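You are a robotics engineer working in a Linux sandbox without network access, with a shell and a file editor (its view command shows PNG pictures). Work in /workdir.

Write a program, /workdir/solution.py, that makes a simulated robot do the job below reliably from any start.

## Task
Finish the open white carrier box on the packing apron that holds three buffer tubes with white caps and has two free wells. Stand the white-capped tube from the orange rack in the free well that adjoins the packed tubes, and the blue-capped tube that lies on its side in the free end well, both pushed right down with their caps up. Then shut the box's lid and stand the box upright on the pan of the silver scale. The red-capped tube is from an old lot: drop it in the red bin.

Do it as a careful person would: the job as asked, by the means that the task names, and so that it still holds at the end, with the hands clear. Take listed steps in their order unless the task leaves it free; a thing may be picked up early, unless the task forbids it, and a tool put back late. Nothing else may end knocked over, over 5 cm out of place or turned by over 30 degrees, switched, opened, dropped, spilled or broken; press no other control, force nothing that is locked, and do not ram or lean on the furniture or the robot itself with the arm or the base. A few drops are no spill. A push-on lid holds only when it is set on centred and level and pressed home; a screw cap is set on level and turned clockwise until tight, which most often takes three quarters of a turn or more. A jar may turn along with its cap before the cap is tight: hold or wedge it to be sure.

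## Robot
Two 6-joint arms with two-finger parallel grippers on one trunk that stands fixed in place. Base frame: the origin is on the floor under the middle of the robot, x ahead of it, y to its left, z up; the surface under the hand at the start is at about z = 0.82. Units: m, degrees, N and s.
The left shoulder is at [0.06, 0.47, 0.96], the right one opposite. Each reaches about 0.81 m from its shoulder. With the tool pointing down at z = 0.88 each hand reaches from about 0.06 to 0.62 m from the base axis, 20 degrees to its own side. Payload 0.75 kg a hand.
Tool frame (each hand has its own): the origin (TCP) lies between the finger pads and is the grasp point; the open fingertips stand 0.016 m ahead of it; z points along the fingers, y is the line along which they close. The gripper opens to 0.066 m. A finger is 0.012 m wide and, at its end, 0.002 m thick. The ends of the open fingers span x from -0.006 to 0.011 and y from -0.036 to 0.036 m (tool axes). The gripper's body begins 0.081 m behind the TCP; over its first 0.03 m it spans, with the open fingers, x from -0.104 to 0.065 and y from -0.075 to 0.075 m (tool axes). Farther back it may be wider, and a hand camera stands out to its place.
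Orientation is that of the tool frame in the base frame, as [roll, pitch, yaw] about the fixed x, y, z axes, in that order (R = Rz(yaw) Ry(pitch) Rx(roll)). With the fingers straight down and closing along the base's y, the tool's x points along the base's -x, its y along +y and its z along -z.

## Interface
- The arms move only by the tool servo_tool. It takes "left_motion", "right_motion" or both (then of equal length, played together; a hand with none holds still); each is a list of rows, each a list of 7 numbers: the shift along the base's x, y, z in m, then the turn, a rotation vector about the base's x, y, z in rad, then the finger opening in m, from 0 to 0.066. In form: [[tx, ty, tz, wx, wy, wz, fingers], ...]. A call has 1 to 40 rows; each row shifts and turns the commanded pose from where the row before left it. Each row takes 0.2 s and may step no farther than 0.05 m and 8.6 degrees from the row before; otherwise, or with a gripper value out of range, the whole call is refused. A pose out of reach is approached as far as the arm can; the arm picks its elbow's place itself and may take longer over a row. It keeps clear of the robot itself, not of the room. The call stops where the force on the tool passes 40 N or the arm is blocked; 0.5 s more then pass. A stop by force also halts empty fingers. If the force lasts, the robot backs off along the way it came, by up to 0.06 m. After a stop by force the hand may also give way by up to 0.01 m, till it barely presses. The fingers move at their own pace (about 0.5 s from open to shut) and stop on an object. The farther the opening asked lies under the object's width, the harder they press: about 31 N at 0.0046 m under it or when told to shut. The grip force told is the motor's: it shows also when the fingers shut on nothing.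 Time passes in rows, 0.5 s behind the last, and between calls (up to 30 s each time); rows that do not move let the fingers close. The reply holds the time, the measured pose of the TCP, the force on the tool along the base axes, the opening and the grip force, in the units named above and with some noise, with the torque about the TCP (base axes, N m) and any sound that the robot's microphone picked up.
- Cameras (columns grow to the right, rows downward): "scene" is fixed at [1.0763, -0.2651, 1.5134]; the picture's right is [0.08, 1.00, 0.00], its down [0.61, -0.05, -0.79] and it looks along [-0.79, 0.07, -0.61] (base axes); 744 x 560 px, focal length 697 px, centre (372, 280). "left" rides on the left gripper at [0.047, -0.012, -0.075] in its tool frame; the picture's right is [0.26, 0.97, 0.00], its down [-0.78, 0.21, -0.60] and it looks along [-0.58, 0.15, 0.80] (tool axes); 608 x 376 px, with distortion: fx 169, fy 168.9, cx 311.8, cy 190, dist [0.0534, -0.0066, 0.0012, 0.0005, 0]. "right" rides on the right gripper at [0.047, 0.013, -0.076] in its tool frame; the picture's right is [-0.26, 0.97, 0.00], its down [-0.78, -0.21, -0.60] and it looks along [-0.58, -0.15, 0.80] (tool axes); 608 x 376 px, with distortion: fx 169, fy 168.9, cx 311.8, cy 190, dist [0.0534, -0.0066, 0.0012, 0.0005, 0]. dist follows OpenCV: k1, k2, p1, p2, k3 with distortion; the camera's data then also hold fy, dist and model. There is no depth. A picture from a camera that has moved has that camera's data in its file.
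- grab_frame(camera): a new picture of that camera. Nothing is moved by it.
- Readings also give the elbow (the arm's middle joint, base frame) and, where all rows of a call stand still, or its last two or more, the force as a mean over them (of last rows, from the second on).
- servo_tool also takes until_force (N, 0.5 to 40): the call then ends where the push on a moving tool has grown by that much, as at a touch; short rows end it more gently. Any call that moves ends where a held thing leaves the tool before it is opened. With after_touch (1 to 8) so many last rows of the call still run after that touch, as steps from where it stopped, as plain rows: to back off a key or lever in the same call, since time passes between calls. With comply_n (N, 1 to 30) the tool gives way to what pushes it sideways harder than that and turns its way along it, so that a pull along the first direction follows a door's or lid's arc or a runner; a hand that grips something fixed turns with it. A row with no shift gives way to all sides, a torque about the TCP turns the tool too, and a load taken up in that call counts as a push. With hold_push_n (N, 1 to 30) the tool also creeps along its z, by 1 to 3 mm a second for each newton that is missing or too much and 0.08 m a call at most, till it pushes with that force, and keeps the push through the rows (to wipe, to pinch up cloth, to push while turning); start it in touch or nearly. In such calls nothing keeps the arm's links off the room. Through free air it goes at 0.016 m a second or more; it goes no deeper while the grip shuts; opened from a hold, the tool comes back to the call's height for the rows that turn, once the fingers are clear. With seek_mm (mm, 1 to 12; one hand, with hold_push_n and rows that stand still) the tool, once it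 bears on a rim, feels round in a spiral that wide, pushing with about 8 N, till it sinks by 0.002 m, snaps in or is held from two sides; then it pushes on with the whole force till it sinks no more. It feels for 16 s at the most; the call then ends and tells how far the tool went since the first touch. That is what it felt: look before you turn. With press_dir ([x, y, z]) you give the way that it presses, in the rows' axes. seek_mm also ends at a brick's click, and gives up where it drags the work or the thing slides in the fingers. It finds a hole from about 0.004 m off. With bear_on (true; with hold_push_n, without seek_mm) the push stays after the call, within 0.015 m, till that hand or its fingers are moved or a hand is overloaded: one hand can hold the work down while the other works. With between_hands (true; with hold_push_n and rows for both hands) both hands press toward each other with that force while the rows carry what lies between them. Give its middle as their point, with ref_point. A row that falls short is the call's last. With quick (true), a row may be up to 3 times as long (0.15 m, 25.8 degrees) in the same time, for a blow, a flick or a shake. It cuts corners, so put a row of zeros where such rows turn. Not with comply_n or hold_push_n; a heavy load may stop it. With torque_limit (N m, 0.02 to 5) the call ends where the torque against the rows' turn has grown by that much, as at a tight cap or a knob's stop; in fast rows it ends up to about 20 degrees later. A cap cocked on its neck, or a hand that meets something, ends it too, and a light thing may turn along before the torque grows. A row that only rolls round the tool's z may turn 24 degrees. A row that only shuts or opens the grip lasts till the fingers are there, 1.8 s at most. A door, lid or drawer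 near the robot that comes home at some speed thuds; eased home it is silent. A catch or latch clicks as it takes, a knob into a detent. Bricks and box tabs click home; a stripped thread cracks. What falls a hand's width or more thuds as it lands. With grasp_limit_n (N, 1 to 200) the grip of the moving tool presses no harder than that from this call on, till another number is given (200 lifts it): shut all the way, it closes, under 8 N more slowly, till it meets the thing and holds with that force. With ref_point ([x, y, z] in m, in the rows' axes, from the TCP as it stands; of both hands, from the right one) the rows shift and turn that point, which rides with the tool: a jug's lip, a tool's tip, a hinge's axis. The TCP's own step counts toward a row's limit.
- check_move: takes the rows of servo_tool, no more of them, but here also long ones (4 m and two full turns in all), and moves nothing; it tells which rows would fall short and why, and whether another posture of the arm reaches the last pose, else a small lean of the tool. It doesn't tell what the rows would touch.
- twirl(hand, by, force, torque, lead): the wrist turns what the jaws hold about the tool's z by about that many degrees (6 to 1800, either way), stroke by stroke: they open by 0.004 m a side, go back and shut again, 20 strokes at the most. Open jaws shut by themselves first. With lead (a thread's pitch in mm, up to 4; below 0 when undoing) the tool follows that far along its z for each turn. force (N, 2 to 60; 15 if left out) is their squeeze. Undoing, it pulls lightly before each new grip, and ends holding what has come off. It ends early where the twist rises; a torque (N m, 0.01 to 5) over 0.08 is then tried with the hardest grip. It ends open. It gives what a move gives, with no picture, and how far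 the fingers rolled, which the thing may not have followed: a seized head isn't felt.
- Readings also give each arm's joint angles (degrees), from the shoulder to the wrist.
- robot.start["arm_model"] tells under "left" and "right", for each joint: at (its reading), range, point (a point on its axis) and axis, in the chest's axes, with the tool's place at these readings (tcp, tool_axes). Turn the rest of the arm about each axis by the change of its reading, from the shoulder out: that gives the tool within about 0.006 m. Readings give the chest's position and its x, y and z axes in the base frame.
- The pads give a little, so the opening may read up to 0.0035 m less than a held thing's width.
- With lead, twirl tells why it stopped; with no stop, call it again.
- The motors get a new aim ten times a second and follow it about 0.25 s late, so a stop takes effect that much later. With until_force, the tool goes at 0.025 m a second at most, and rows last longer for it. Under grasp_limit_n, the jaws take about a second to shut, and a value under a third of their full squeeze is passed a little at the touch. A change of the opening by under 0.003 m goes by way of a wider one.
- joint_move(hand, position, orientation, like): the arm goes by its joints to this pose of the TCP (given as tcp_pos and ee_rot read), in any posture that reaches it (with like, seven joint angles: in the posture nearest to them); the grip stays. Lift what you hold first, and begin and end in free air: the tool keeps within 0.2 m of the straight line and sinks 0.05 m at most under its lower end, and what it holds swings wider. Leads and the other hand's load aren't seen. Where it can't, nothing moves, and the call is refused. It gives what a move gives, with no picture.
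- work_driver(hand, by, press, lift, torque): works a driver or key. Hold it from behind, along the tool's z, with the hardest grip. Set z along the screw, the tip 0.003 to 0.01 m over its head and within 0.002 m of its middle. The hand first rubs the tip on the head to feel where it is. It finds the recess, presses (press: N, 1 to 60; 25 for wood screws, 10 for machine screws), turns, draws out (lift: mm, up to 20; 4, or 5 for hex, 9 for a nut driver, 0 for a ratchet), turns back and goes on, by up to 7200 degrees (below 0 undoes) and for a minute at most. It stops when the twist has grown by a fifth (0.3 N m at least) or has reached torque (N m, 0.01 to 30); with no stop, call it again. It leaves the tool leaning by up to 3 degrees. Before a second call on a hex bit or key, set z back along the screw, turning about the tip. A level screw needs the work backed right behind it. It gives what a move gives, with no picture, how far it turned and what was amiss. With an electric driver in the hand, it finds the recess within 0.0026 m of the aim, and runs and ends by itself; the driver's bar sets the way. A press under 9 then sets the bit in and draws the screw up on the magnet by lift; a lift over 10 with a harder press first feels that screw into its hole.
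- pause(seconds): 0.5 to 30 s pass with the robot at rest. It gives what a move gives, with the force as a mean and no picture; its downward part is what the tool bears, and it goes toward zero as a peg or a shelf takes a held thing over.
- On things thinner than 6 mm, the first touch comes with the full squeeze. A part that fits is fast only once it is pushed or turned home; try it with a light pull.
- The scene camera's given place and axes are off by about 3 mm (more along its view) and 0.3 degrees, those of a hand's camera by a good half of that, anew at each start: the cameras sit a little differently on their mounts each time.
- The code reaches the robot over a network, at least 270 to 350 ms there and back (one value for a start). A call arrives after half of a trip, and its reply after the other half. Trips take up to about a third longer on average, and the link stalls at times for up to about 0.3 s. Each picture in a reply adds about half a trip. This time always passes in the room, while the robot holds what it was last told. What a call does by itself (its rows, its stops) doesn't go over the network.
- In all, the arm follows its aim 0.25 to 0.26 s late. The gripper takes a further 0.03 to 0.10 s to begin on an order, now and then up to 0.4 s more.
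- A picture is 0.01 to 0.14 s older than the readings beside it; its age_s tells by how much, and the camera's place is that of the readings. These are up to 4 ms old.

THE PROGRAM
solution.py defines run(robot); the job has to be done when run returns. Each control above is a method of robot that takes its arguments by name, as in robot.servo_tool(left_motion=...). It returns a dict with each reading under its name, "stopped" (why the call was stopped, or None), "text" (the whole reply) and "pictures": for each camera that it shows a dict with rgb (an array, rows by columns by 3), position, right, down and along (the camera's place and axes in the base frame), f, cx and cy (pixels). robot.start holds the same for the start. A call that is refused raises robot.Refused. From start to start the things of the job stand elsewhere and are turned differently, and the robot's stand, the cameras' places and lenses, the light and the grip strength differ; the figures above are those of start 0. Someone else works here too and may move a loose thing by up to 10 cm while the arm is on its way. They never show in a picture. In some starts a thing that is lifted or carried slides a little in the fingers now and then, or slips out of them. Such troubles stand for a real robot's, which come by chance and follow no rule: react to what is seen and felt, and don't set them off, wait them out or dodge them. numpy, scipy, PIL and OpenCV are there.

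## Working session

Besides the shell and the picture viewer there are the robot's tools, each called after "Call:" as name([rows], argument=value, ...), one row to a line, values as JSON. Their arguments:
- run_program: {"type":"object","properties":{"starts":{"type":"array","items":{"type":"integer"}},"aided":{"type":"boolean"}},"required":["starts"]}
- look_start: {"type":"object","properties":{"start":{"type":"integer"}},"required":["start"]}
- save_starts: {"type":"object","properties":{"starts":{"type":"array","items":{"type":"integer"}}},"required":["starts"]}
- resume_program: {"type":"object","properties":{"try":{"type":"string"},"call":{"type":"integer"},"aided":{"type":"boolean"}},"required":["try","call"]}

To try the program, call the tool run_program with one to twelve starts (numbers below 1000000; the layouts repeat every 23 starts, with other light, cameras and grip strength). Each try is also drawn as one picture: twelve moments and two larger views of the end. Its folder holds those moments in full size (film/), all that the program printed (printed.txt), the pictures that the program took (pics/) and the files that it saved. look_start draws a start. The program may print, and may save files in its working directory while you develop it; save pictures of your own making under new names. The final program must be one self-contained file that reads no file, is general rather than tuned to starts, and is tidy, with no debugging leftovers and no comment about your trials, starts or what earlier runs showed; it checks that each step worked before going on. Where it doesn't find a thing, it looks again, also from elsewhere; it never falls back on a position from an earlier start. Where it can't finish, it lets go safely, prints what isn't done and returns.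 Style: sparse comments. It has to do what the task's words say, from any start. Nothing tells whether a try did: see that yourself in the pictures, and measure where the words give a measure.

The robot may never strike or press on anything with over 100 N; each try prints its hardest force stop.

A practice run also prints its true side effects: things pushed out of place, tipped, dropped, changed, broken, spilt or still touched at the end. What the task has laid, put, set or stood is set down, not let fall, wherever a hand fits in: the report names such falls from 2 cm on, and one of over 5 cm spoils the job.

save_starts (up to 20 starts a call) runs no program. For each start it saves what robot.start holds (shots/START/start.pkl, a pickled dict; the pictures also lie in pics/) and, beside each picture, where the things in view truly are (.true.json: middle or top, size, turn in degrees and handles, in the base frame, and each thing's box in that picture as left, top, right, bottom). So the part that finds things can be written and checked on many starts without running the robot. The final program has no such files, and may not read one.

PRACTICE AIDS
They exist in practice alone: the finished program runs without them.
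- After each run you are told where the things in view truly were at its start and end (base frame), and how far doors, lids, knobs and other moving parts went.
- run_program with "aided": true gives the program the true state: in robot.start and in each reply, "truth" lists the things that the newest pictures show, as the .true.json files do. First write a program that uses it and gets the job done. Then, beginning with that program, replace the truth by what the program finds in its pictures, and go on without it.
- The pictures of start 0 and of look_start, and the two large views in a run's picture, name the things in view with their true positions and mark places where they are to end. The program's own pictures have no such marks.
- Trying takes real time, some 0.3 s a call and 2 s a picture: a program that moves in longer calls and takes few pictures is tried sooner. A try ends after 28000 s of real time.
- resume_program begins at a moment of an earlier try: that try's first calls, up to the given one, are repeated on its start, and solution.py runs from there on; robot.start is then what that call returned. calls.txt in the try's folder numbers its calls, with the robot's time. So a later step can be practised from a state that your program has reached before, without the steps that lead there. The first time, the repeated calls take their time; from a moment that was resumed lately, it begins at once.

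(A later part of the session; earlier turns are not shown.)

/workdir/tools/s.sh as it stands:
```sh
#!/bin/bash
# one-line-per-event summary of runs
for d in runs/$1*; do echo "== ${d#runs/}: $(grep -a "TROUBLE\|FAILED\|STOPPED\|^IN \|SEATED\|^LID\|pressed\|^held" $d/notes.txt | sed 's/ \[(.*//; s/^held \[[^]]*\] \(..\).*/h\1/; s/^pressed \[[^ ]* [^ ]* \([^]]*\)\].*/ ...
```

Call:
run_program(starts=[100,101,102,103,104,105,106,107,108,109], aided=true)

```text
start 100: the program ran to its end; ended at 486 s after 168 calls; force stops 0; side effects: none; picture: runs/032_start100/film.png
truly, at the start (base frame, m): packed small tube middle [0.636, -0.112, 0.846], turned -90.0 degrees; fourth well of the carrier box in dial pocket 3 top [0.4, 0.065, 0.822], turned -90.0 degrees; loose small tube middle [0.433, -0.073, 0.826], turned 0.0 degrees; last well of the carrier box in dial pocket 3 top [0.4, 0.05, 0.822], turned -90.0 degrees; box lid middle [0.417, 0.08, 0.883], turned to 120.0 degrees (shut 0.0, open 115.0); carrier box middle [0.4, 0.08, 0.845], turned -90.0 degrees; check scale pan top [0.368, -0.18, 0.838], turned -90.0 degrees; red-capped old-lot tube middle [0.53, -0.331, 0.83], turned -101.0 degrees; reject bin middle [0.283, -0.355, 0.855], turned -67.0 degrees; packed small tube middle [0.4, 0.08, 0.845], turned -16.0 degrees; packed small tube middle [0.4, 0.095, 0.845], turned -53.0 degrees; packed small tube middle [0.4, 0.11, 0.845], turned -90.0 degrees; check scale tare button middle [0.292, -0.225, 0.839], slid to -0.0 (shut 0.0, open 0.002); check scale middle [0.35, -0.18, 0.829], turned -90.0 degrees; box lid middle [0.567, 0.0, 0.889], turned to 120.0 degrees (shut 0.0, open 115.0); carrier box middle [0.55, 0.0, 0.851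], turned -90.0 degrees
truly, at the end (base frame, m): fourth well of the carrier box in dial pocket 3 top [0.368, -0.165, 0.84], turned 90.0 degrees; last well of the carrier box in dial pocket 3 top [0.368, -0.15, 0.84], turned 90.0 degrees; box lid middle [0.37, -0.18, 0.889], turned to -0.0 degrees (shut 0.0, open 115.0); carrier box middle [0.368, -0.18, 0.863], turned 90.0 degrees; check scale pan top [0.368, -0.18, 0.838], turned -90.0 degrees; red-capped old-lot tube middle [0.255, -0.366, 0.83], turned -60.0 degrees; reject bin middle [0.283, -0.355, 0.855], turned -67.0 degrees; print button middle [0.513, -0.565, 0.9], slid to -0.0 (shut 0.0, open 0.004); check scale tare button middle [0.292, -0.225, 0.839], slid to -0.0 (shut 0.0, open 0.002); index button middle [0.546, 0.463, 0.895], slid to -0.0 (shut 0.0, open 0.004); reset button middle [0.546, 0.527, 0.895], slid to -0.0 (shut 0.0, open 0.004); check button middle [0.546, 0.398, 0.895], slid to -0.0 (shut 0.0, open 0.004); emergency stop button middle [0.55, 0.591, 0.916], slid to 0.0 (shut 0.0, open 0.007); label printer middle [0.551, -0.535, 0.857], turned -90.0 degrees; printer lid middle [0.591, -0.535, 0.902], turned to -0.0 degrees (shut 0.0, open 105.0); check scale middle [0.35, -0.18, 0.829], turned -90.0 degrees
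truly, parts that move: box lid turns from 0 (shut) to 115 (open) degrees: 120 at the start, 120 to 120 on the way, 120 at the end; check scale tare button slides from 0 (shut) to 2 (open) mm: -0 at the start, -0 to -0 on the way, -0 at the end; box lid turns from 0 (shut) to 115 (open) degrees: 120 at the start, 120 to 120 on the way, 120 at the end; check button slides from 0 (shut) to 4 (open) mm: -0 at the start, -0 to -0 on the way, -0 at the end; index button slides from 0 (shut) to 4 (open) mm: -0 at the start, -0 to -0 on the way, -0 at the end; top drawer slides from 0 (shut) to 340 (open) mm: 0 at the start, 0 to 0 on the way, 0 at the end; box lid turns from 0 (shut) to 115 (open) degrees: 120 at the start, -0 to 120.1 on the way, -0 at the end; reset button slides from 0 (shut) to 4 (open) mm: -0 at the start, -0 to -0 on the way, -0 at the end

start 101: the program ran to its end; ended at 475 s after 163 calls; force stops 0; side effects: none; picture: runs/032_start101/film.png
truly, at the start (base frame, m): packed small tube middle [0.636, -0.062, 0.846], turned -90.0 degrees; fourth well of the carrier box in dial pocket 3 top [0.4, 0.115, 0.822], turned -90.0 degrees; loose small tube middle [0.433, -0.023, 0.826], turned 0.0 degrees; last well of the carrier box in dial pocket 3 top [0.4, 0.1, 0.822], turned -90.0 degrees; box lid middle [0.417, 0.13, 0.883], turned to 120.0 degrees (shut 0.0, open 115.0); carrier box middle [0.4, 0.13, 0.845], turned -90.0 degrees; check scale pan top [0.368, -0.13, 0.838], turned -90.0 degrees; red-capped old-lot tube middle [0.53, -0.281, 0.83], turned -101.0 degrees; reject bin middle [0.316, -0.396, 0.855], turned -27.0 degrees; check scale tare button middle [0.292, -0.175, 0.839], slid to -0.0 (shut 0.0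, open 0.002); check scale middle [0.35, -0.13, 0.829], turned -90.0 degrees; packed small tube middle [0.4, 0.13, 0.845], turned -16.0 degrees; packed small tube middle [0.4, 0.145, 0.845], turned -53.0 degrees; packed small tube middle [0.4, 0.16, 0.845], turned -90.0 degrees; box lid middle [0.567, 0.05, 0.889], turned to 120.0 degrees (shut 0.0, open 115.0); steel tray middle [0.535, -0.285, 0.828], turned -95.0 degrees
truly, at the end (base frame, m): fourth well of the carrier box in dial pocket 3 top [0.371, -0.144, 0.84], turned -80.0 degrees; last well of the carrier box in dial pocket 3 top [0.373, -0.158, 0.84], turned -80.0 degrees; box lid middle [0.366, -0.129, 0.889], turned to -0.0 degrees (shut 0.0, open 115.0); carrier box middle [0.368, -0.129, 0.863], turned -80.0 degrees; check scale pan top [0.368, -0.13, 0.838], turned -90.0 degrees; red-capped old-lot tube middle [0.273, -0.411, 0.83], turned 157.0 degrees; reject bin middle [0.316, -0.396, 0.855], turned -27.0 degrees; print button middle [0.513, -0.515, 0.9], slid to -0.0 (shut 0.0, open 0.004); check scale tare button middle [0.292, -0.175, 0.839], slid to -0.0 (shut 0.0, open 0.002); printer lid middle [0.591, -0.485, 0.902], turned to -0.0 degrees (shut 0.0, open 105.0); label printer middle [0.551, -0.485, 0.857], turned -90.0 degrees
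truly, parts that move: box lid turns from 0 (shut) to 115 (open) degrees: 120 at the start, 120 to 120 on the way, 120 at the end; check scale tare button slides from 0 (shut) to 2 (open) mm: -0 at the start, -0 to -0 on the way, -0 at the end; box lid turns from 0 (shut) to 115 (open) degrees: 120 at the start, 120 to 120 on the way, 120 at the end; top drawer slides from 0 (shut) to 340 (open) mm: 0 at the start, 0 to 0 on the way, 0 at the end; print button slides from 0 (shut) to 4 (open) mm: -0 at the start, -0 to -0 on the way, -0 at the end; box lid turns from 0 (shut) to 115 (open) degrees: 120 at the start, -0 to 120 on the way, -0 at the end; printer lid turns from 0 (shut) to 105 (open) degrees: -0 at the start, -0 to -0 on the way, -0 at the end; check button slides from 0 (shut) to 4 (open) mm: -0 at the start, -0 to -0 on the way, -0 at the end

start 102: the program ran to its end; ended at 440 s after 155 calls; force stops 0; side effects: none; picture: runs/032_start102/film.png
truly, at the start (base frame, m): packed small tube middle [0.636, -0.062, 0.846], turned -90.0 degrees; fourth well of the carrier box in dial pocket 3 top [0.4, 0.115, 0.822], turned -90.0 degrees; loose small tube middle [0.433, -0.023, 0.826], turned 0.0 degrees; last well of the carrier box in dial pocket 3 top [0.4, 0.1, 0.822], turned -90.0 degrees; box lid middle [0.417, 0.13, 0.883], turned to 120.0 degrees (shut 0.0, open 115.0); carrier box middle [0.4, 0.13, 0.845], turned -90.0 degrees; check scale pan top [0.368, -0.13, 0.838], turned -90.0 degrees; red-capped old-lot tube middle [0.53, -0.281, 0.83], turned -101.0 degrees; reject bin middle [0.309, -0.387, 0.855], turned 147.0 degrees; check scale tare button middle [0.292, -0.175, 0.839], slid to -0.0 (shut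 0.0, open 0.002); check scale middle [0.35, -0.13, 0.829], turned -90.0 degrees; packed small tube middle [0.4, 0.13, 0.845], turned -16.0 degrees; packed small tube middle [0.4, 0.145, 0.845], turned -53.0 degrees; packed small tube middle [0.4, 0.16, 0.845], turned -90.0 degrees; box lid middle [0.567, 0.05, 0.889], turned to 120.0 degrees (shut 0.0, open 115.0); carrier box middle [0.55, 0.05, 0.851], turned -90.0 degrees
truly, at the end (base frame, m): fourth well of the carrier box in dial pocket 3 top [0.37, -0.147, 0.84], turned -80.0 degrees; last well of the carrier box in dial pocket 3 top [0.373, -0.161, 0.84], turned -80.0 degrees; box lid middle [0.366, -0.132, 0.889], turned to -0.0 degrees (shut 0.0, open 115.0); carrier box middle [0.368, -0.132, 0.863], turned -80.0 degrees; check scale pan top [0.368, -0.13, 0.838], turned -90.0 degrees; red-capped old-lot tube middle [0.295, -0.407, 0.83], turned -31.0 degrees; reject bin middle [0.309, -0.387, 0.855], turned 147.0 degrees; print button middle [0.513, -0.515, 0.9], slid to -0.0 (shut 0.0, open 0.004); index button middle [0.546, 0.513, 0.895], slid to -0.0 (shut 0.0, open 0.004); check button middle [0.546, 0.448, 0.895], slid to -0.0 (shut 0.0, open 0.004); reset button middle [0.546, 0.577, 0.895], slid to -0.0 (shut 0.0, open 0.004); emergency stop button middle [0.55, 0.641, 0.916], slid to 0.0 (shut 0.0, open 0.007); check scale tare button middle [0.292, -0.175, 0.839], slid to -0.0 (shut 0.0, open 0.002); label printer middle [0.551, -0.485, 0.857], turned -90.0 degrees; printer lid middle [0.591, -0.485, 0.902], turned to -0.0 degrees (shut 0.0, open 105.0)
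truly, parts that move: box lid turns from 0 (shut) to 115 (open) degrees: 120 at the start, 120 to 120 on the way, 120 at the end; check scale tare button slides from 0 (shut) to 2 (open) mm: -0 at the start, -0 to -0 on the way, -0 at the end; box lid turns from 0 (shut) to 115 (open) degrees: 120 at the start, 120 to 120 on the way, 120 at the end; top drawer slides from 0 (shut) to 340 (open) mm: 0 at the start, 0 to 0 on the way, 0 at the end; box lid turns from 0 (shut) to 115 (open) degrees: 120 at the start, -0 to 120.1 on the way, -0 at the end; print button slides from 0 (shut) to 4 (open) mm: -0 at the start, -0 to -0 on the way, -0 at the end; index button slides from 0 (shut) to 4 (open) mm: -0 at the start, -0 to -0 on the way, -0 at the end; check button slides from 0 (shut) to 4 (open) mm: -0 at the start, -0 to -0 on the way, -0 at the end

start 103: the program ran to its end; ended at 725 s after 215 calls; force stops 0; side effects: none; picture: runs/032_start103/film.png
truly, at the start (base frame, m): packed small tube middle [0.636, -0.062, 0.846], turned -90.0 degrees; fourth well of the carrier box in dial pocket 3 top [0.4, 0.115, 0.822], turned -90.0 degrees; loose small tube middle [0.433, -0.023, 0.826], turned 0.0 degrees; last well of the carrier box in dial pocket 3 top [0.4, 0.1, 0.822], turned -90.0 degrees; box lid middle [0.417, 0.13, 0.883], turned to 120.0 degrees (shut 0.0, open 115.0); carrier box middle [0.4, 0.13, 0.845], turned -90.0 degrees; check scale pan top [0.368, -0.13, 0.838], turned -90.0 degrees; red-capped old-lot tube middle [0.53, -0.281, 0.83], turned -101.0 degrees; reject bin middle [0.363, -0.379, 0.855], turned -75.0 degrees; check scale tare button middle [0.292, -0.175, 0.839], slid to -0.0 (shut 0.0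, open 0.002); check scale middle [0.35, -0.13, 0.829], turned -90.0 degrees; packed small tube middle [0.4, 0.13, 0.845], turned -16.0 degrees; packed small tube middle [0.4, 0.145, 0.845], turned -53.0 degrees; packed small tube middle [0.4, 0.16, 0.845], turned -90.0 degrees; box lid middle [0.567, 0.05, 0.889], turned to 120.0 degrees (shut 0.0, open 115.0); carrier box middle [0.55, 0.05, 0.851], turned -90.0 degrees
truly, at the end (base frame, m): fourth well of the carrier box in dial pocket 3 top [0.37, -0.146, 0.84], turned -82.0 degrees; last well of the carrier box in dial pocket 3 top [0.372, -0.161, 0.84], turned -82.0 degrees; box lid middle [0.366, -0.131, 0.889], turned to -0.0 degrees (shut 0.0, open 115.0); carrier box middle [0.368, -0.131, 0.863], turned -82.0 degrees; check scale pan top [0.368, -0.13, 0.838], turned -90.0 degrees; red-capped old-lot tube middle [0.34, -0.389, 0.83], turned 99.0 degrees; reject bin middle [0.363, -0.379, 0.855], turned -75.0 degrees; print button middle [0.513, -0.515, 0.9], slid to -0.0 (shut 0.0, open 0.004); check button middle [0.546, 0.448, 0.895], slid to -0.0 (shut 0.0, open 0.004); index button middle [0.546, 0.513, 0.895], slid to -0.0 (shut 0.0, open 0.004); reset button middle [0.546, 0.577, 0.895], slid to -0.0 (shut 0.0, open 0.004); emergency stop button middle [0.55, 0.641, 0.916], slid to 0.0 (shut 0.0, open 0.007); check scale tare button middle [0.292, -0.175, 0.839], slid to -0.0 (shut 0.0, open 0.002); printer lid middle [0.591, -0.485, 0.902], turned to -0.0 degrees (shut 0.0, open 105.0); label printer middle [0.551, -0.485, 0.857], turned -90.0 degrees
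truly, parts that move: box lid turns from 0 (shut) to 115 (open) degrees: 120 at the start, 120 to 120 on the way, 120 at the end; check scale tare button slides from 0 (shut) to 2 (open) mm: -0 at the start, -0 to -0 on the way, -0 at the end; box lid turns from 0 (shut) to 115 (open) degrees: 120 at the start, 120 to 120 on the way, 120 at the end; box lid turns from 0 (shut) to 115 (open) degrees: 120 at the start, -0 to 120.3 on the way, -0 at the end; print button slides from 0 (shut) to 4 (open) mm: -0 at the start, -0 to -0 on the way, -0 at the end; reset button slides from 0 (shut) to 4 (open) mm: -0 at the start, -0 to -0 on the way, -0 at the end; emergency stop button slides from 0 (shut) to 7 (open) mm: 0 at the start, 0 to 0 on the way, 0 at the end; printer lid turns from 0 (shut) to 105 (open) degrees: -0 at the start, -0 to -0 on the way, -0 at the end

start 104: the program ran to its end; ended at 471 s after 159 calls; force stops 0; side effects: none; picture: runs/032_start104/film.png
truly, at the start (base frame, m): packed small tube middle [0.636, -0.062, 0.846], turned -90.0 degrees; fourth well of the carrier box in dial pocket 3 top [0.4, 0.115, 0.822], turned -90.0 degrees; loose small tube middle [0.433, -0.023, 0.826], turned 0.0 degrees; last well of the carrier box in dial pocket 3 top [0.4, 0.1, 0.822], turned -90.0 degrees; box lid middle [0.417, 0.13, 0.883], turned to 120.0 degrees (shut 0.0, open 115.0); carrier box middle [0.4, 0.13, 0.845], turned -90.0 degrees; check scale pan top [0.368, -0.13, 0.838], turned -90.0 degrees; red-capped old-lot tube middle [0.53, -0.281, 0.83], turned -101.0 degrees; reject bin middle [0.33, -0.304, 0.855], turned 10.0 degrees; check scale tare button middle [0.292, -0.175, 0.839], slid to -0.0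 (shut 0.0, open 0.002); check scale middle [0.35, -0.13, 0.829], turned -90.0 degrees; packed small tube middle [0.4, 0.13, 0.845], turned -16.0 degrees; packed small tube middle [0.4, 0.145, 0.845], turned -53.0 degrees; packed small tube middle [0.4, 0.16, 0.845], turned -90.0 degrees; steel tray middle [0.535, -0.285, 0.828], turned -95.0 degrees; box lid middle [0.567, 0.05, 0.889], turned to 120.0 degrees (shut 0.0, open 115.0)
truly, at the end (base frame, m): fourth well of the carrier box in dial pocket 3 top [0.37, -0.148, 0.84], turned -80.0 degrees; last well of the carrier box in dial pocket 3 top [0.372, -0.163, 0.84], turned -80.0 degrees; box lid middle [0.365, -0.133, 0.889], turned to -0.0 degrees (shut 0.0, open 115.0); carrier box middle [0.367, -0.133, 0.863], turned -80.0 degrees; check scale pan top [0.368, -0.13, 0.838], turned -90.0 degrees; red-capped old-lot tube middle [0.325, -0.297, 0.83], turned -169.0 degrees; reject bin middle [0.33, -0.304, 0.855], turned 10.0 degrees; print button middle [0.513, -0.515, 0.9], slid to -0.0 (shut 0.0, open 0.004); index button middle [0.546, 0.513, 0.895], slid to -0.0 (shut 0.0, open 0.004); check button middle [0.546, 0.448, 0.895], slid to -0.0 (shut 0.0, open 0.004); reset button middle [0.546, 0.577, 0.895], slid to -0.0 (shut 0.0, open 0.004); emergency stop button middle [0.55, 0.641, 0.916], slid to 0.0 (shut 0.0, open 0.007); check scale tare button middle [0.292, -0.175, 0.839], slid to -0.0 (shut 0.0, open 0.002); printer lid middle [0.591, -0.485, 0.902], turned to -0.0 degrees (shut 0.0, open 105.0); label printer middle [0.551, -0.485, 0.857], turned -90.0 degrees
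truly, parts that move: box lid turns from 0 (shut) to 115 (open) degrees: 120 at the start, 110.8 to 120.2 on the way, 110.8 at the end; check scale tare button slides from 0 (shut) to 2 (open) mm: -0 at the start, -0 to -0 on the way, -0 at the end; box lid turns from 0 (shut) to 115 (open) degrees: 120 at the start, 120 to 120 on the way, 120 at the end; top drawer slides from 0 (shut) to 340 (open) mm: 0 at the start, 0 to 0 on the way, 0 at the end; box lid turns from 0 (shut) to 115 (open) degrees: 120 at the start, -0 to 120.1 on the way, -0 at the end; index button slides from 0 (shut) to 4 (open) mm: -0 at the start, -0 to -0 on the way, -0 at the end; check button slides from 0 (shut) to 4 (open) mm: -0 at the start, -0 to -0 on the way, -0 at the end; reset button slides from 0 (shut) to 4 (open) mm: -0 at the start, -0 to -0 on the way, -0 at the end

start 105: the program ran to its end; ended at 490 s after 166 calls; force stops 0; side effects: none; picture: runs/032_start105/film.png
truly, at the start (base frame, m): packed small tube middle [0.636, -0.112, 0.846], turned -90.0 degrees; fourth well of the carrier box in dial pocket 3 top [0.4, 0.065, 0.822], turned -90.0 degrees; loose small tube middle [0.433, -0.073, 0.826], turned 0.0 degrees; last well of the carrier box in dial pocket 3 top [0.4, 0.05, 0.822], turned -90.0 degrees; box lid middle [0.417, 0.08, 0.883], turned to 120.0 degrees (shut 0.0, open 115.0); carrier box middle [0.4, 0.08, 0.845], turned -90.0 degrees; check scale pan top [0.368, -0.18, 0.838], turned -90.0 degrees; red-capped old-lot tube middle [0.53, -0.331, 0.83], turned -101.0 degrees; reject bin middle [0.299, -0.353, 0.855], turned -76.0 degrees; packed small tube middle [0.4, 0.08, 0.845], turned -16.0 degrees; packed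 small tube middle [0.4, 0.095, 0.845], turned -53.0 degrees; packed small tube middle [0.4, 0.11, 0.845], turned -90.0 degrees; check scale tare button middle [0.292, -0.225, 0.839], slid to -0.0 (shut 0.0, open 0.002); check scale middle [0.35, -0.18, 0.829], turned -90.0 degrees; box lid middle [0.567, 0.0, 0.889], turned to 120.0 degrees (shut 0.0, open 115.0); carrier box middle [0.55, 0.0, 0.851], turned -90.0 degrees
truly, at the end (base frame, m): fourth well of the carrier box in dial pocket 3 top [0.369, -0.165, 0.84], turned 90.0 degrees; last well of the carrier box in dial pocket 3 top [0.369, -0.15, 0.84], turned 90.0 degrees; box lid middle [0.371, -0.18, 0.889], turned to -0.0 degrees (shut 0.0, open 115.0); carrier box middle [0.368, -0.18, 0.863], turned 90.0 degrees; check scale pan top [0.368, -0.18, 0.838], turned -90.0 degrees; red-capped old-lot tube middle [0.291, -0.356, 0.83], turned 95.0 degrees; reject bin middle [0.299, -0.353, 0.855], turned -76.0 degrees; print button middle [0.513, -0.565, 0.9], slid to -0.0 (shut 0.0, open 0.004); check scale tare button middle [0.292, -0.225, 0.839], slid to -0.0 (shut 0.0, open 0.002); reset button middle [0.546, 0.527, 0.895], slid to -0.0 (shut 0.0, open 0.004); emergency stop button middle [0.55, 0.591, 0.916], slid to 0.0 (shut 0.0, open 0.007); check button middle [0.546, 0.399, 0.895], slid to -0.0 (shut 0.0, open 0.004); printer lid middle [0.591, -0.535, 0.902], turned to -0.0 degrees (shut 0.0, open 105.0); label printer middle [0.551, -0.535, 0.857], turned -90.0 degrees; check scale middle [0.35, -0.18, 0.829], turned -90.0 degrees
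truly, parts that move: box lid turns from 0 (shut) to 115 (open) degrees: 120 at the start, 120 to 120 on the way, 120 at the end; check scale tare button slides from 0 (shut) to 2 (open) mm: -0 at the start, -0 to -0 on the way, -0 at the end; box lid turns from 0 (shut) to 115 (open) degrees: 120 at the start, 120 to 120 on the way, 120 at the end; box lid turns from 0 (shut) to 115 (open) degrees: 120 at the start, -0 to 120.1 on the way, -0 at the end; reset button slides from 0 (shut) to 4 (open) mm: -0 at the start, -0 to -0 on the way, -0 at the end; emergency stop button slides from 0 (shut) to 7 (open) mm: 0 at the start, 0 to 0 on the way, 0 at the end; check button slides from 0 (shut) to 4 (open) mm: -0 at the start, -0 to -0 on the way, -0 at the end; printer lid turns from 0 (shut) to 105 (open) degrees: -0 at the start, -0 to -0 on the way, -0 at the end

start 106: the program ran to its end; ended at 482 s after 170 calls; force stops 0; side effects: none; picture: runs/032_start106/film.png
truly, at the start (base frame, m): packed small tube middle [0.636, -0.162, 0.846], turned -90.0 degrees; fourth well of the carrier box in dial pocket 3 top [0.4, 0.015, 0.822], turned -90.0 degrees; loose small tube middle [0.433, -0.123, 0.826], turned 0.0 degrees; last well of the carrier box in dial pocket 3 top [0.4, 0.0, 0.822], turned -90.0 degrees; box lid middle [0.417, 0.03, 0.883], turned to 120.0 degrees (shut 0.0, open 115.0); carrier box middle [0.4, 0.03, 0.845], turned -90.0 degrees; check scale pan top [0.368, -0.23, 0.838], turned -90.0 degrees; red-capped old-lot tube middle [0.53, -0.381, 0.83], turned -101.0 degrees; reject bin middle [0.288, -0.538, 0.855], turned 138.0 degrees; check scale tare button middle [0.292, -0.275, 0.839], slid to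 -0.0 (shut 0.0, open 0.002); packed small tube middle [0.4, 0.045, 0.845], turned -53.0 degrees; packed small tube middle [0.4, 0.03, 0.845], turned -16.0 degrees; packed small tube middle [0.4, 0.06, 0.845], turned -90.0 degrees; check scale middle [0.35, -0.23, 0.829], turned -90.0 degrees; steel tray middle [0.535, -0.385, 0.828], turned -95.0 degrees; box lid middle [0.567, -0.05, 0.889], turned to 120.0 degrees (shut 0.0, open 115.0)
truly, at the end (base frame, m): fourth well of the carrier box in dial pocket 3 top [0.369, -0.215, 0.84], turned 90.0 degrees; last well of the carrier box in dial pocket 3 top [0.369, -0.2, 0.84], turned 90.0 degrees; box lid middle [0.371, -0.23, 0.889], turned to -0.0 degrees (shut 0.0, open 115.0); carrier box middle [0.369, -0.23, 0.863], turned 90.0 degrees; check scale pan top [0.368, -0.23, 0.838], turned -90.0 degrees; red-capped old-lot tube middle [0.278, -0.551, 0.83], turned 115.0 degrees; reject bin middle [0.288, -0.538, 0.855], turned 138.0 degrees; check scale tare button middle [0.292, -0.275, 0.839], slid to -0.0 (shut 0.0, open 0.002); print button middle [0.513, -0.615, 0.9], slid to -0.0 (shut 0.0, open 0.004); check scale middle [0.35, -0.23, 0.829], turned -90.0 degrees; printer lid middle [0.591, -0.585, 0.902], turned to -0.0 degrees (shut 0.0, open 105.0); label printer middle [0.551, -0.585, 0.857], turned -90.0 degrees; steel tray middle [0.535, -0.386, 0.828], turned -95.0 degrees
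truly, parts that move: box lid turns from 0 (shut) to 115 (open) degrees: 120 at the start, 120 to 120 on the way, 120 at the end; check scale tare button slides from 0 (shut) to 2 (open) mm: -0 at the start, -0 to -0 on the way, -0 at the end; box lid turns from 0 (shut) to 115 (open) degrees: 120 at the start, 120 to 120 on the way, 120 at the end; box lid turns from 0 (shut) to 115 (open) degrees: 120 at the start, -0 to 120 on the way, -0 at the end; print button slides from 0 (shut) to 4 (open) mm: -0 at the start, -0 to -0 on the way, -0 at the end; check button slides from 0 (shut) to 4 (open) mm: -0 at the start, -0 to -0 on the way, -0 at the end; printer lid turns from 0 (shut) to 105 (open) degrees: -0 at the start, -0 to -0 on the way, -0 at the end; box lid turns from 0 (shut) to 115 (open) degrees: 120 at the start, 120 to 120 on the way, 120 at the end

start 107: the program ran to its end; ended at 456 s after 158 calls; force stops 0; side effects: none; picture: runs/032_start107/film.png
truly, at the start (base frame, m): packed small tube middle [0.636, -0.062, 0.846], turned -90.0 degrees; fourth well of the carrier box in dial pocket 3 top [0.4, 0.115, 0.822], turned -90.0 degrees; loose small tube middle [0.433, -0.023, 0.826], turned 0.0 degrees; last well of the carrier box in dial pocket 3 top [0.4, 0.1, 0.822], turned -90.0 degrees; box lid middle [0.417, 0.13, 0.883], turned to 120.0 degrees (shut 0.0, open 115.0); carrier box middle [0.4, 0.13, 0.845], turned -90.0 degrees; check scale pan top [0.368, -0.13, 0.838], turned -90.0 degrees; red-capped old-lot tube middle [0.53, -0.281, 0.83], turned -101.0 degrees; reject bin middle [0.336, -0.335, 0.855], turned -154.0 degrees; check scale tare button middle [0.292, -0.175, 0.839], slid to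 -0.0 (shut 0.0, open 0.002); check scale middle [0.35, -0.13, 0.829], turned -90.0 degrees; packed small tube middle [0.4, 0.13, 0.845], turned -16.0 degrees; packed small tube middle [0.4, 0.145, 0.845], turned -53.0 degrees; packed small tube middle [0.4, 0.16, 0.845], turned -90.0 degrees; box lid middle [0.567, 0.05, 0.889], turned to 120.0 degrees (shut 0.0, open 115.0); carrier box middle [0.55, 0.05, 0.851], turned -90.0 degrees
truly, at the end (base frame, m): fourth well of the carrier box in dial pocket 3 top [0.369, -0.147, 0.84], turned -81.0 degrees; last well of the carrier box in dial pocket 3 top [0.372, -0.161, 0.84], turned -81.0 degrees; box lid middle [0.365, -0.132, 0.889], turned to -0.0 degrees (shut 0.0, open 115.0); carrier box middle [0.367, -0.132, 0.863], turned -81.0 degrees; check scale pan top [0.368, -0.13, 0.838], turned -90.0 degrees; red-capped old-lot tube middle [0.322, -0.32, 0.83], turned -161.0 degrees; reject bin middle [0.336, -0.335, 0.855], turned -155.0 degrees; print button middle [0.513, -0.515, 0.9], slid to -0.0 (shut 0.0, open 0.004); index button middle [0.546, 0.513, 0.895], slid to -0.0 (shut 0.0, open 0.004); check button middle [0.546, 0.449, 0.895], slid to -0.0 (shut 0.0, open 0.004); reset button middle [0.546, 0.577, 0.895], slid to -0.0 (shut 0.0, open 0.004); emergency stop button middle [0.55, 0.641, 0.916], slid to 0.0 (shut 0.0, open 0.007); check scale tare button middle [0.292, -0.175, 0.839], slid to -0.0 (shut 0.0, open 0.002); printer lid middle [0.591, -0.485, 0.902], turned to -0.0 degrees (shut 0.0, open 105.0); label printer middle [0.551, -0.485, 0.857], turned -90.0 degrees
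truly, parts that move: box lid turns from 0 (shut) to 115 (open) degrees: 120 at the start, 120 to 120 on the way, 120 at the end; check scale tare button slides from 0 (shut) to 2 (open) mm: -0 at the start, -0 to -0 on the way, -0 at the end; box lid turns from 0 (shut) to 115 (open) degrees: 120 at the start, 120 to 120 on the way, 120 at the end; top drawer slides from 0 (shut) to 340 (open) mm: 0 at the start, 0 to 0 on the way, 0 at the end; box lid turns from 0 (shut) to 115 (open) degrees: 120 at the start, -0 to 120.1 on the way, -0 at the end; print button slides from 0 (shut) to 4 (open) mm: -0 at the start, -0 to -0 on the way, -0 at the end; index button slides from 0 (shut) to 4 (open) mm: -0 at the start, -0 to -0 on the way, -0 at the end; reset button slides from 0 (shut) to 4 (open) mm: -0 at the start, -0 to -0 on the way, -0 at the end

start 108: the program ran to its end; ended at 465 s after 163 calls; force stops 0; side effects: none; picture: runs/032_start108/film.png
truly, at the start (base frame, m): packed small tube middle [0.636, -0.062, 0.846], turned -90.0 degrees; fourth well of the carrier box in dial pocket 3 top [0.4, 0.115, 0.822], turned -90.0 degrees; loose small tube middle [0.433, -0.023, 0.826], turned 0.0 degrees; last well of the carrier box in dial pocket 3 top [0.4, 0.1, 0.822], turned -90.0 degrees; box lid middle [0.417, 0.13, 0.883], turned to 120.0 degrees (shut 0.0, open 115.0); carrier box middle [0.4, 0.13, 0.845], turned -90.0 degrees; check scale pan top [0.368, -0.13, 0.838], turned -90.0 degrees; red-capped old-lot tube middle [0.53, -0.281, 0.83], turned -101.0 degrees; reject bin middle [0.336, -0.302, 0.855], turned -151.0 degrees; check scale tare button middle [0.292, -0.175, 0.839], slid to -0.0 (shut 0.0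, open 0.002); check scale middle [0.35, -0.13, 0.829], turned -90.0 degrees; packed small tube middle [0.4, 0.13, 0.845], turned -16.0 degrees; packed small tube middle [0.4, 0.145, 0.845], turned -53.0 degrees; packed small tube middle [0.4, 0.16, 0.845], turned -90.0 degrees; box lid middle [0.567, 0.05, 0.889], turned to 120.0 degrees (shut 0.0, open 115.0); carrier box middle [0.55, 0.05, 0.851], turned -90.0 degrees
truly, at the end (base frame, m): fourth well of the carrier box in dial pocket 3 top [0.372, -0.145, 0.84], turned -80.0 degrees; last well of the carrier box in dial pocket 3 top [0.374, -0.16, 0.84], turned -80.0 degrees; box lid middle [0.367, -0.131, 0.889], turned to -0.0 degrees (shut 0.0, open 115.0); carrier box middle [0.369, -0.131, 0.863], turned -80.0 degrees; check scale pan top [0.368, -0.13, 0.838], turned -90.0 degrees; red-capped old-lot tube middle [0.332, -0.3, 0.83], turned -131.0 degrees; reject bin middle [0.336, -0.302, 0.855], turned -151.0 degrees; print button middle [0.513, -0.515, 0.9], slid to -0.0 (shut 0.0, open 0.004); check button middle [0.546, 0.449, 0.895], slid to -0.0 (shut 0.0, open 0.004); check scale tare button middle [0.292, -0.175, 0.839], slid to -0.0 (shut 0.0, open 0.002); emergency stop button middle [0.55, 0.641, 0.916], slid to 0.0 (shut 0.0, open 0.007); printer lid middle [0.591, -0.485, 0.902], turned to -0.0 degrees (shut 0.0, open 105.0); label printer middle [0.551, -0.485, 0.857], turned -90.0 degrees
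truly, parts that move: box lid turns from 0 (shut) to 115 (open) degrees: 120 at the start, 120 to 140 on the way, 140 at the end; check scale tare button slides from 0 (shut) to 2 (open) mm: -0 at the start, -0 to -0 on the way, -0 at the end; box lid turns from 0 (shut) to 115 (open) degrees: 120 at the start, 120 to 120 on the way, 120 at the end; box lid turns from 0 (shut) to 115 (open) degrees: 120 at the start, -0 to 140.1 on the way, -0 at the end; print button slides from 0 (shut) to 4 (open) mm: -0 at the start, -0 to -0 on the way, -0 at the end; index button slides from 0 (shut) to 4 (open) mm: -0 at the start, -0 to -0 on the way, -0 at the end; check button slides from 0 (shut) to 4 (open) mm: -0 at the start, -0 to -0 on the way, -0 at the end; reset button slides from 0 (shut) to 4 (open) mm: -0 at the start, -0 to -0 on the way, -0 at the end

start 109: the program ran to its end; ended at 551 s after 188 calls; force stops 0; side effects: none; picture: runs/032_start109/film.png
truly, at the start (base frame, m): packed small tube middle [0.636, -0.112, 0.846], turned -90.0 degrees; fourth well of the carrier box in dial pocket 3 top [0.4, 0.065, 0.822], turned -90.0 degrees; loose small tube middle [0.433, -0.073, 0.826], turned 0.0 degrees; last well of the carrier box in dial pocket 3 top [0.4, 0.05, 0.822], turned -90.0 degrees; box lid middle [0.417, 0.08, 0.883], turned to 120.0 degrees (shut 0.0, open 115.0); carrier box middle [0.4, 0.08, 0.845], turned -90.0 degrees; check scale pan top [0.368, -0.18, 0.838], turned -90.0 degrees; red-capped old-lot tube middle [0.53, -0.331, 0.83], turned -101.0 degrees; reject bin middle [0.39, -0.412, 0.855], turned 176.0 degrees; check scale tare button middle [0.292, -0.225, 0.839], slid to -0.0 (shut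 0.0, open 0.002); check scale middle [0.35, -0.18, 0.829], turned -90.0 degrees; packed small tube middle [0.4, 0.08, 0.845], turned -16.0 degrees; packed small tube middle [0.4, 0.095, 0.845], turned -53.0 degrees; packed small tube middle [0.4, 0.11, 0.845], turned -90.0 degrees; steel tray middle [0.535, -0.335, 0.828], turned -95.0 degrees; box lid middle [0.567, 0.0, 0.889], turned to 120.0 degrees (shut 0.0, open 115.0)
truly, at the end (base frame, m): fourth well of the carrier box in dial pocket 3 top [0.369, -0.164, 0.84], turned 90.0 degrees; last well of the carrier box in dial pocket 3 top [0.369, -0.149, 0.84], turned 90.0 degrees; box lid middle [0.371, -0.179, 0.889], turned to -0.0 degrees (shut 0.0, open 115.0); carrier box middle [0.369, -0.179, 0.863], turned 90.0 degrees; check scale pan top [0.368, -0.18, 0.838], turned -90.0 degrees; red-capped old-lot tube middle [0.388, -0.409, 0.83], turned -11.0 degrees; reject bin middle [0.39, -0.412, 0.855], turned 176.0 degrees; print button middle [0.513, -0.565, 0.9], slid to -0.0 (shut 0.0, open 0.004); check scale tare button middle [0.292, -0.225, 0.839], slid to -0.0 (shut 0.0, open 0.002); printer lid middle [0.591, -0.535, 0.902], turned to -0.0 degrees (shut 0.0, open 105.0); label printer middle [0.551, -0.535, 0.857], turned -90.0 degrees; check scale middle [0.35, -0.18, 0.829], turned -90.0 degrees
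truly, parts that move: box lid turns from 0 (shut) to 115 (open) degrees: 120 at the start, 120 to 120 on the way, 120 at the end; check scale tare button slides from 0 (shut) to 2 (open) mm: -0 at the start, -0 to -0 on the way, -0 at the end; box lid turns from 0 (shut) to 115 (open) degrees: 120 at the start, 120 to 120 on the way, 120 at the end; print button slides from 0 (shut) to 4 (open) mm: -0 at the start, -0 to -0 on the way, -0 at the end; top drawer slides from 0 (shut) to 340 (open) mm: 0 at the start, 0 to 0 on the way, 0 at the end; check button slides from 0 (shut) to 4 (open) mm: -0 at the start, -0 to -0 on the way, -0 at the end; box lid turns from 0 (shut) to 115 (open) degrees: 120 at the start, -0 to 120 on the way, -0 at the end; emergency stop button slides from 0 (shut) to 7 (open) mm: 0 at the start, 0 to 0 on the way, 0 at the end
```

```bash
cd /workdir && tools/s.sh 032; for s in 103 108; do echo == $s; grep -a "STEP\|TROUBLE\|^tip\|^IN \|^held\|gripped\|PLAN" runs/032_start$s/notes.txt | cut -c1-170 | head -48; done
```

```text
== 032_start100: h47;in1;S0.90 tint 0.04 proud 0.8;h75;in1;S0.71 tint 0.46 proud -0.2;LID [0.76 0.41 0.18 0.18];p52.3;LID [0.53 0.44 0.19];h90;bin210
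== 032_start101: h56;in1;S0.91 tint 0.03 proud 1.1;h75;in1;S0.50 tint 0.48 proud 1.5;LID [0.71 0.36 0.19 0.19];p52.2;LID [0.63 0.53 0.27];h87;bin208
== 032_start102: h55;in1;S0.85 tint 0.03 proud 0.2;h75;in1;S0.50 tint 0.45 proud -0.3;LID [0.76 0.27 0.19 0.19];p51.9;LID [0.65 0.56 0.29];h87;bin210
== 032_start103: h56;in1;S0.72 tint 0.05 proud 0.0;h75;in1;S0.63 tint 0.45 proud 1.5;LID [0.7  0.24 0.17 0.18];p51.9;LID [0.58 0.49 0.25];h88;bin224
== 032_start104: h56;in1;S0.88 tint 0.02 proud 0.0;h75;in1;S0.54 tint 0.53 proud -0.1;LID [0.77 0.29 0.2  0.19];p52.3;LID [0.65 0.55 0.29];h86;bin204
== 032_start105: h46;in1;S0.85 tint 0.04 proud 0.5;h75;in1;S0.49 tint 0.45 proud -0.7;LID [0.73 0.27 0.18 0.18];p52.7;LID [0.65 0.56 0.29];h85;bin200
== 032_start106: h47;in1;S0.84 tint 0.03 proud 0.8;h76;in1;S0.52 tint 0.47 proud 1.1;LID [0.67 0.32 0.24 0.24];p52.2;LID [0.63 0.53 0.27];h87;bin200
== 032_start107: h57;in1;S0.88 tint 0.03 proud 0.9;h75;in1;S0.59 tint 0.47 proud 0.7;LID [0.61 0.35 0.25 0.23];p52.2;LID [0.6  0.51 0.26];h87;bin202
== 032_start108: h55;in1;S0.80 tint 0.04 proud 0.5;h75;in1;S0.43 tint 0.29 proud 1.9;LID [0.76 0.3  0.19 0.21];p53.3;LID [0.67 0.57 0.29];h87;bin218
== 032_start109: h46;in1;S0.85 tint 0.01 proud 0.2;h61;in1;S0.55 tint 0.45 proud -1.5;LID [0.75 0.36 0.2  0.2 ];p52.7;LID [0.7 0.6 0.3];h88;bin194
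== 103
PLAN look there 2.75 ['right', '']
PLAN look there 1.25 ['right', '']
PLAN look there 0.49 ['left', '']
PLAN look there 0.49 ['right', '']
PLAN look there 0.35 ['left', '']
PLAN look there 0.35 ['right', '']
PLAN look there 3.54 ['right', '']
PLAN look there 3.41 ['right', '']
PLAN look there 3.25 ['left', '']
PLAN look there 2.23 ['right', '']
PLAN look there 2.81 ['right', '']
PLAN look there 3.15 ['left', '']
PLAN look there 2.91 ['right', '']
PLAN look there 1.20 ['right', '']
PLAN look there 1.21 ['left', '']
STEP stand the white-capped tube in its well 42 255.0
PLAN look there 2.77 ['right', '']
PLAN look there 3.04 ['right', '']
PLAN take the white-capped tube 0.82 ['right', 'h50 l55', '']
gripped 0.0114 [2.8 0.2 10.1]
held [2.2 0.0 9.7] 56.093967031097584
PLAN put the white-capped tube in 0.41 [30]
tip [-1.0 -2.7 63.5] [-6.5 -5.6] held [2.1 -0.0 9.6] [([0.396, 0.109, 0.906], 11, -107.0)] [([0.4, 0.13, 0.845], 0, -90.0), ([0.417, 0.13, 0.883], 120.0, None)]
PLAN watch the box 0.45 ['', -100, 50, -135, 0.16]
tip [0.8 -0.3 62.8] [-8.2 -6.9] held [2.6 -0.0 8.3] [([0.398, 0.112, 0.906], 12, -108.0)] [([0.4, 0.13, 0.845], 0, -90.0), ([0.417, 0.13, 0.883], 120.0, None)]
tip [0.3 -1.0 47.4] [-7.7 -6.6] held [2.6 -0.0 8.1] [([0.398, 0.111, 0.89], 11, -108.0)] [([0.4, 0.13, 0.845], 0, -90.0), ([0.417, 0.13, 0.883], 120.0, None)]
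tip [1.1 0.1 37.6] [-7.6 -6.3] held [2.5 -0.1 7.9] [([0.399, 0.112, 0.88], 10, -108.0)] [([0.4, 0.13, 0.845], 0, -90.0), ([0.417, 0.13, 0.883], 120.0, None)]
tip [-0.8 1.3 26.0] [-2.6  0.1] held [2.5 -0.1 7.9] [([0.398, 0.114, 0.869], 3, -108.0)] [([0.4, 0.128, 0.845], 0, -90.0), ([0.417, 0.128, 0.883], 120.0, None)]
IN after 1
PLAN look there 0.09 ['left', '']
STEP stand the blue-capped tube in its well 88 387.3
PLAN look there 1.24 ['right', '']
PLAN look there 0.49 ['left', '']
PLAN look there 1.95 ['left', '']
PLAN take the blue-capped tube 1.44 ['right', 'h97 l14', '']
gripped 0.0113 [1.9 -0.8 13.1]
held [2.7 0.0 12.9] 75.59156583492042
PLAN put the blue-capped tube in 0.62 [20]
tip [-1.1 -0.7 66.1] [-6.6 -6.2] held [2.8 -0.0 12.8] [([0.394, 0.095, 0.909], 12, 35.0)] [([0.4, 0.128, 0.845], 0, -90.0), ([0.417, 0.128, 0.883], 120.3, None)]
PLAN watch the box 0.63 ['', -80, 50, -135, 0.16]
tip [-0.5 -1.4 60.6] [-9.2 -6.8] held [3.1 -0.0 10.6] [([0.396, 0.094, 0.904], 12, 34.0)] [([0.4, 0.128, 0.845], 0, -90.0), ([0.417, 0.128, 0.883], 120.3, None)]
tip [-0.3 1.5 47.1] [-7.1 -6.3] held [3.0 -0.0 11.2] [([0.397, 0.097, 0.89], 10, 35.0)] [([0.4, 0.128, 0.845], 0, -90.0), ([0.417, 0.128, 0.883], 120.3, None)]
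tip [0.6 0.9 37.2] [-7.6 -6.1] held [3.0 -0.1 11.3] [([0.398, 0.097, 0.88], 10, 35.0)] [([0.4, 0.128, 0.845], 0, -90.0), ([0.417, 0.128, 0.883], 120.3, None)]
tip [0.4 1.1 25.7] [-2.9 -0.2] held [3.0 -0.1 11.2] [([0.399, 0.098, 0.869], 3, 35.0)] [([0.399, 0.127, 0.845], 0, -91.0), ([0.416, 0.126, 0.883], 120.3, None)]
IN after 1
PLAN look there 0.10 ['left', '']
STEP shut the lid 139 544.2
PLAN get at the lid 0.00 ['left', 'h0 l0']
== 108
PLAN look there 0.88 ['right', '']
PLAN look there 1.19 ['left', '']
STEP stand the white-capped tube in its well 6 53.1
PLAN look there 2.74 ['right', '']
PLAN take the white-capped tube 0.72 ['right', 'h50 l55', '']
gripped 0.0114 [6.0 -0.1 10.8]
held [4.9 0.0 10.5] 55.211537562105946
PLAN put the white-capped tube in 0.51 [30]
tip [12.9 0.9 63.3] [-7.8 -6.2] held [4.4 -0.0 10.4] [([0.41, 0.113, 0.907], 13, -107.0)] [([0.4, 0.13, 0.845], 0, -90.0), ([0.421, 0.13, 0.88], 139.9, None)]
PLAN watch the box 0.45 ['', -100, 50, -135, 0.16]
tip [1.3 -0.7 63.0] [-9.6 -7.4] held [4.5 -0.1 9.1] [([0.398, 0.111, 0.905], 13, -107.0)] [([0.4, 0.13, 0.845], 0, -90.0), ([0.421, 0.13, 0.88], 139.9, None)]
tip [1.4 -0.5 46.8] [-7.5 -6.4] held [4.5 -0.1 8.9] [([0.399, 0.112, 0.89], 10, -107.0)] [([0.4, 0.13, 0.845], 0, -90.0), ([0.421, 0.13, 0.88], 139.9, None)]
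tip [0.5 0.4 37.0] [-7.3 -6.2] held [4.5 -0.1 8.9] [([0.398, 0.113, 0.88], 10, -107.0)] [([0.4, 0.13, 0.845], 0, -90.0), ([0.421, 0.13, 0.88], 139.9, None)]
tip [0.4 1.1 26.4] [-2.9  0.1] held [4.4 -0.1 8.8] [([0.399, 0.115, 0.869], 3, -108.0)] [([0.399, 0.128, 0.845], 0, -91.0), ([0.42, 0.128, 0.88], 140.0, None)]
IN after 1
PLAN look there 0.15 ['left', '']
STEP stand the blue-capped tube in its well 47 170.9
PLAN look there 2.17 ['right', '']
PLAN take the blue-capped tube 1.26 ['right', 'h96 l14', '']
gripped 0.0113 [2.5 -2.6 13.5]
held [4.0 -0.1 13.3] 75.72351727967606
PLAN put the blue-capped tube in 0.50 [20]
tip [0.7 0.2 66.9] [-6.6 -6.5] held [4.0 -0.0 13.1] [([0.393, 0.096, 0.909], 12, 34.0)] [([0.399, 0.129, 0.845], 0, -91.0), ([0.42, 0.128, 0.88], 140.1, None)]
PLAN watch the box 0.46 ['', -80, 50, -135, 0.16]
tip [-1.4 -0.3 56.7] [-9.5 -7.9] held [6.6 0.0 9.3] [([0.394, 0.095, 0.9], 13, 34.0)] [([0.399, 0.129, 0.845], 0, -91.0), ([0.42, 0.128, 0.88], 140.1, None)]
tip [0.5 -0.3 44.3] [-7.3 -6. ] held [6.5 0.0 9.1] [([0.396, 0.096, 0.887], 10, 34.0)] [([0.399, 0.129, 0.845], 0, -91.0), ([0.42, 0.128, 0.88], 140.1, None)]
tip [0.8 0.6 36.4] [-7.6 -6.2] held [6.4 -0.0 9.3] [([0.397, 0.097, 0.88], 10, 34.0)] [([0.399, 0.129, 0.845], 0, -91.0), ([0.42, 0.128, 0.88], 140.1, None)]
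tip [-0.1 0.5 26.8] [-3.2 -0. ] held [6.3 -0.0 9.5] [([0.398, 0.099, 0.87], 4, 34.0)] [([0.399, 0.128, 0.845], 0, -91.0), ([0.42, 0.128, 0.88], 140.1, None)]
IN after 1
PLAN look there 0.12 ['left', '']
STEP shut the lid 90 289.9
PLAN get at the lid 0.00 ['left', 'h0 l0']
PLAN look there 0.06 ['left', '']
STEP stand the box on the scale 122 362.3
PLAN carry the box 0.76 ['left', '']
PLAN reach the scale 0.19 [10]
STEP drop the red-capped tube in the bin 140 405.5
PLAN look there 0.63 ['right', '']
PLAN take the red-capped tube 0.17 ['right', 'h0 l0', '']
gripped 0.0096 [-9.4 -1.6 13.2]
held [-10.4 -0.1 13.1] 87.35723089123971
PLAN reach the bin 0.17 ['']
PLAN reach the bin 0.17 ['']
IN BIN 218 4480 0.9430803571428571 0.8018209
```

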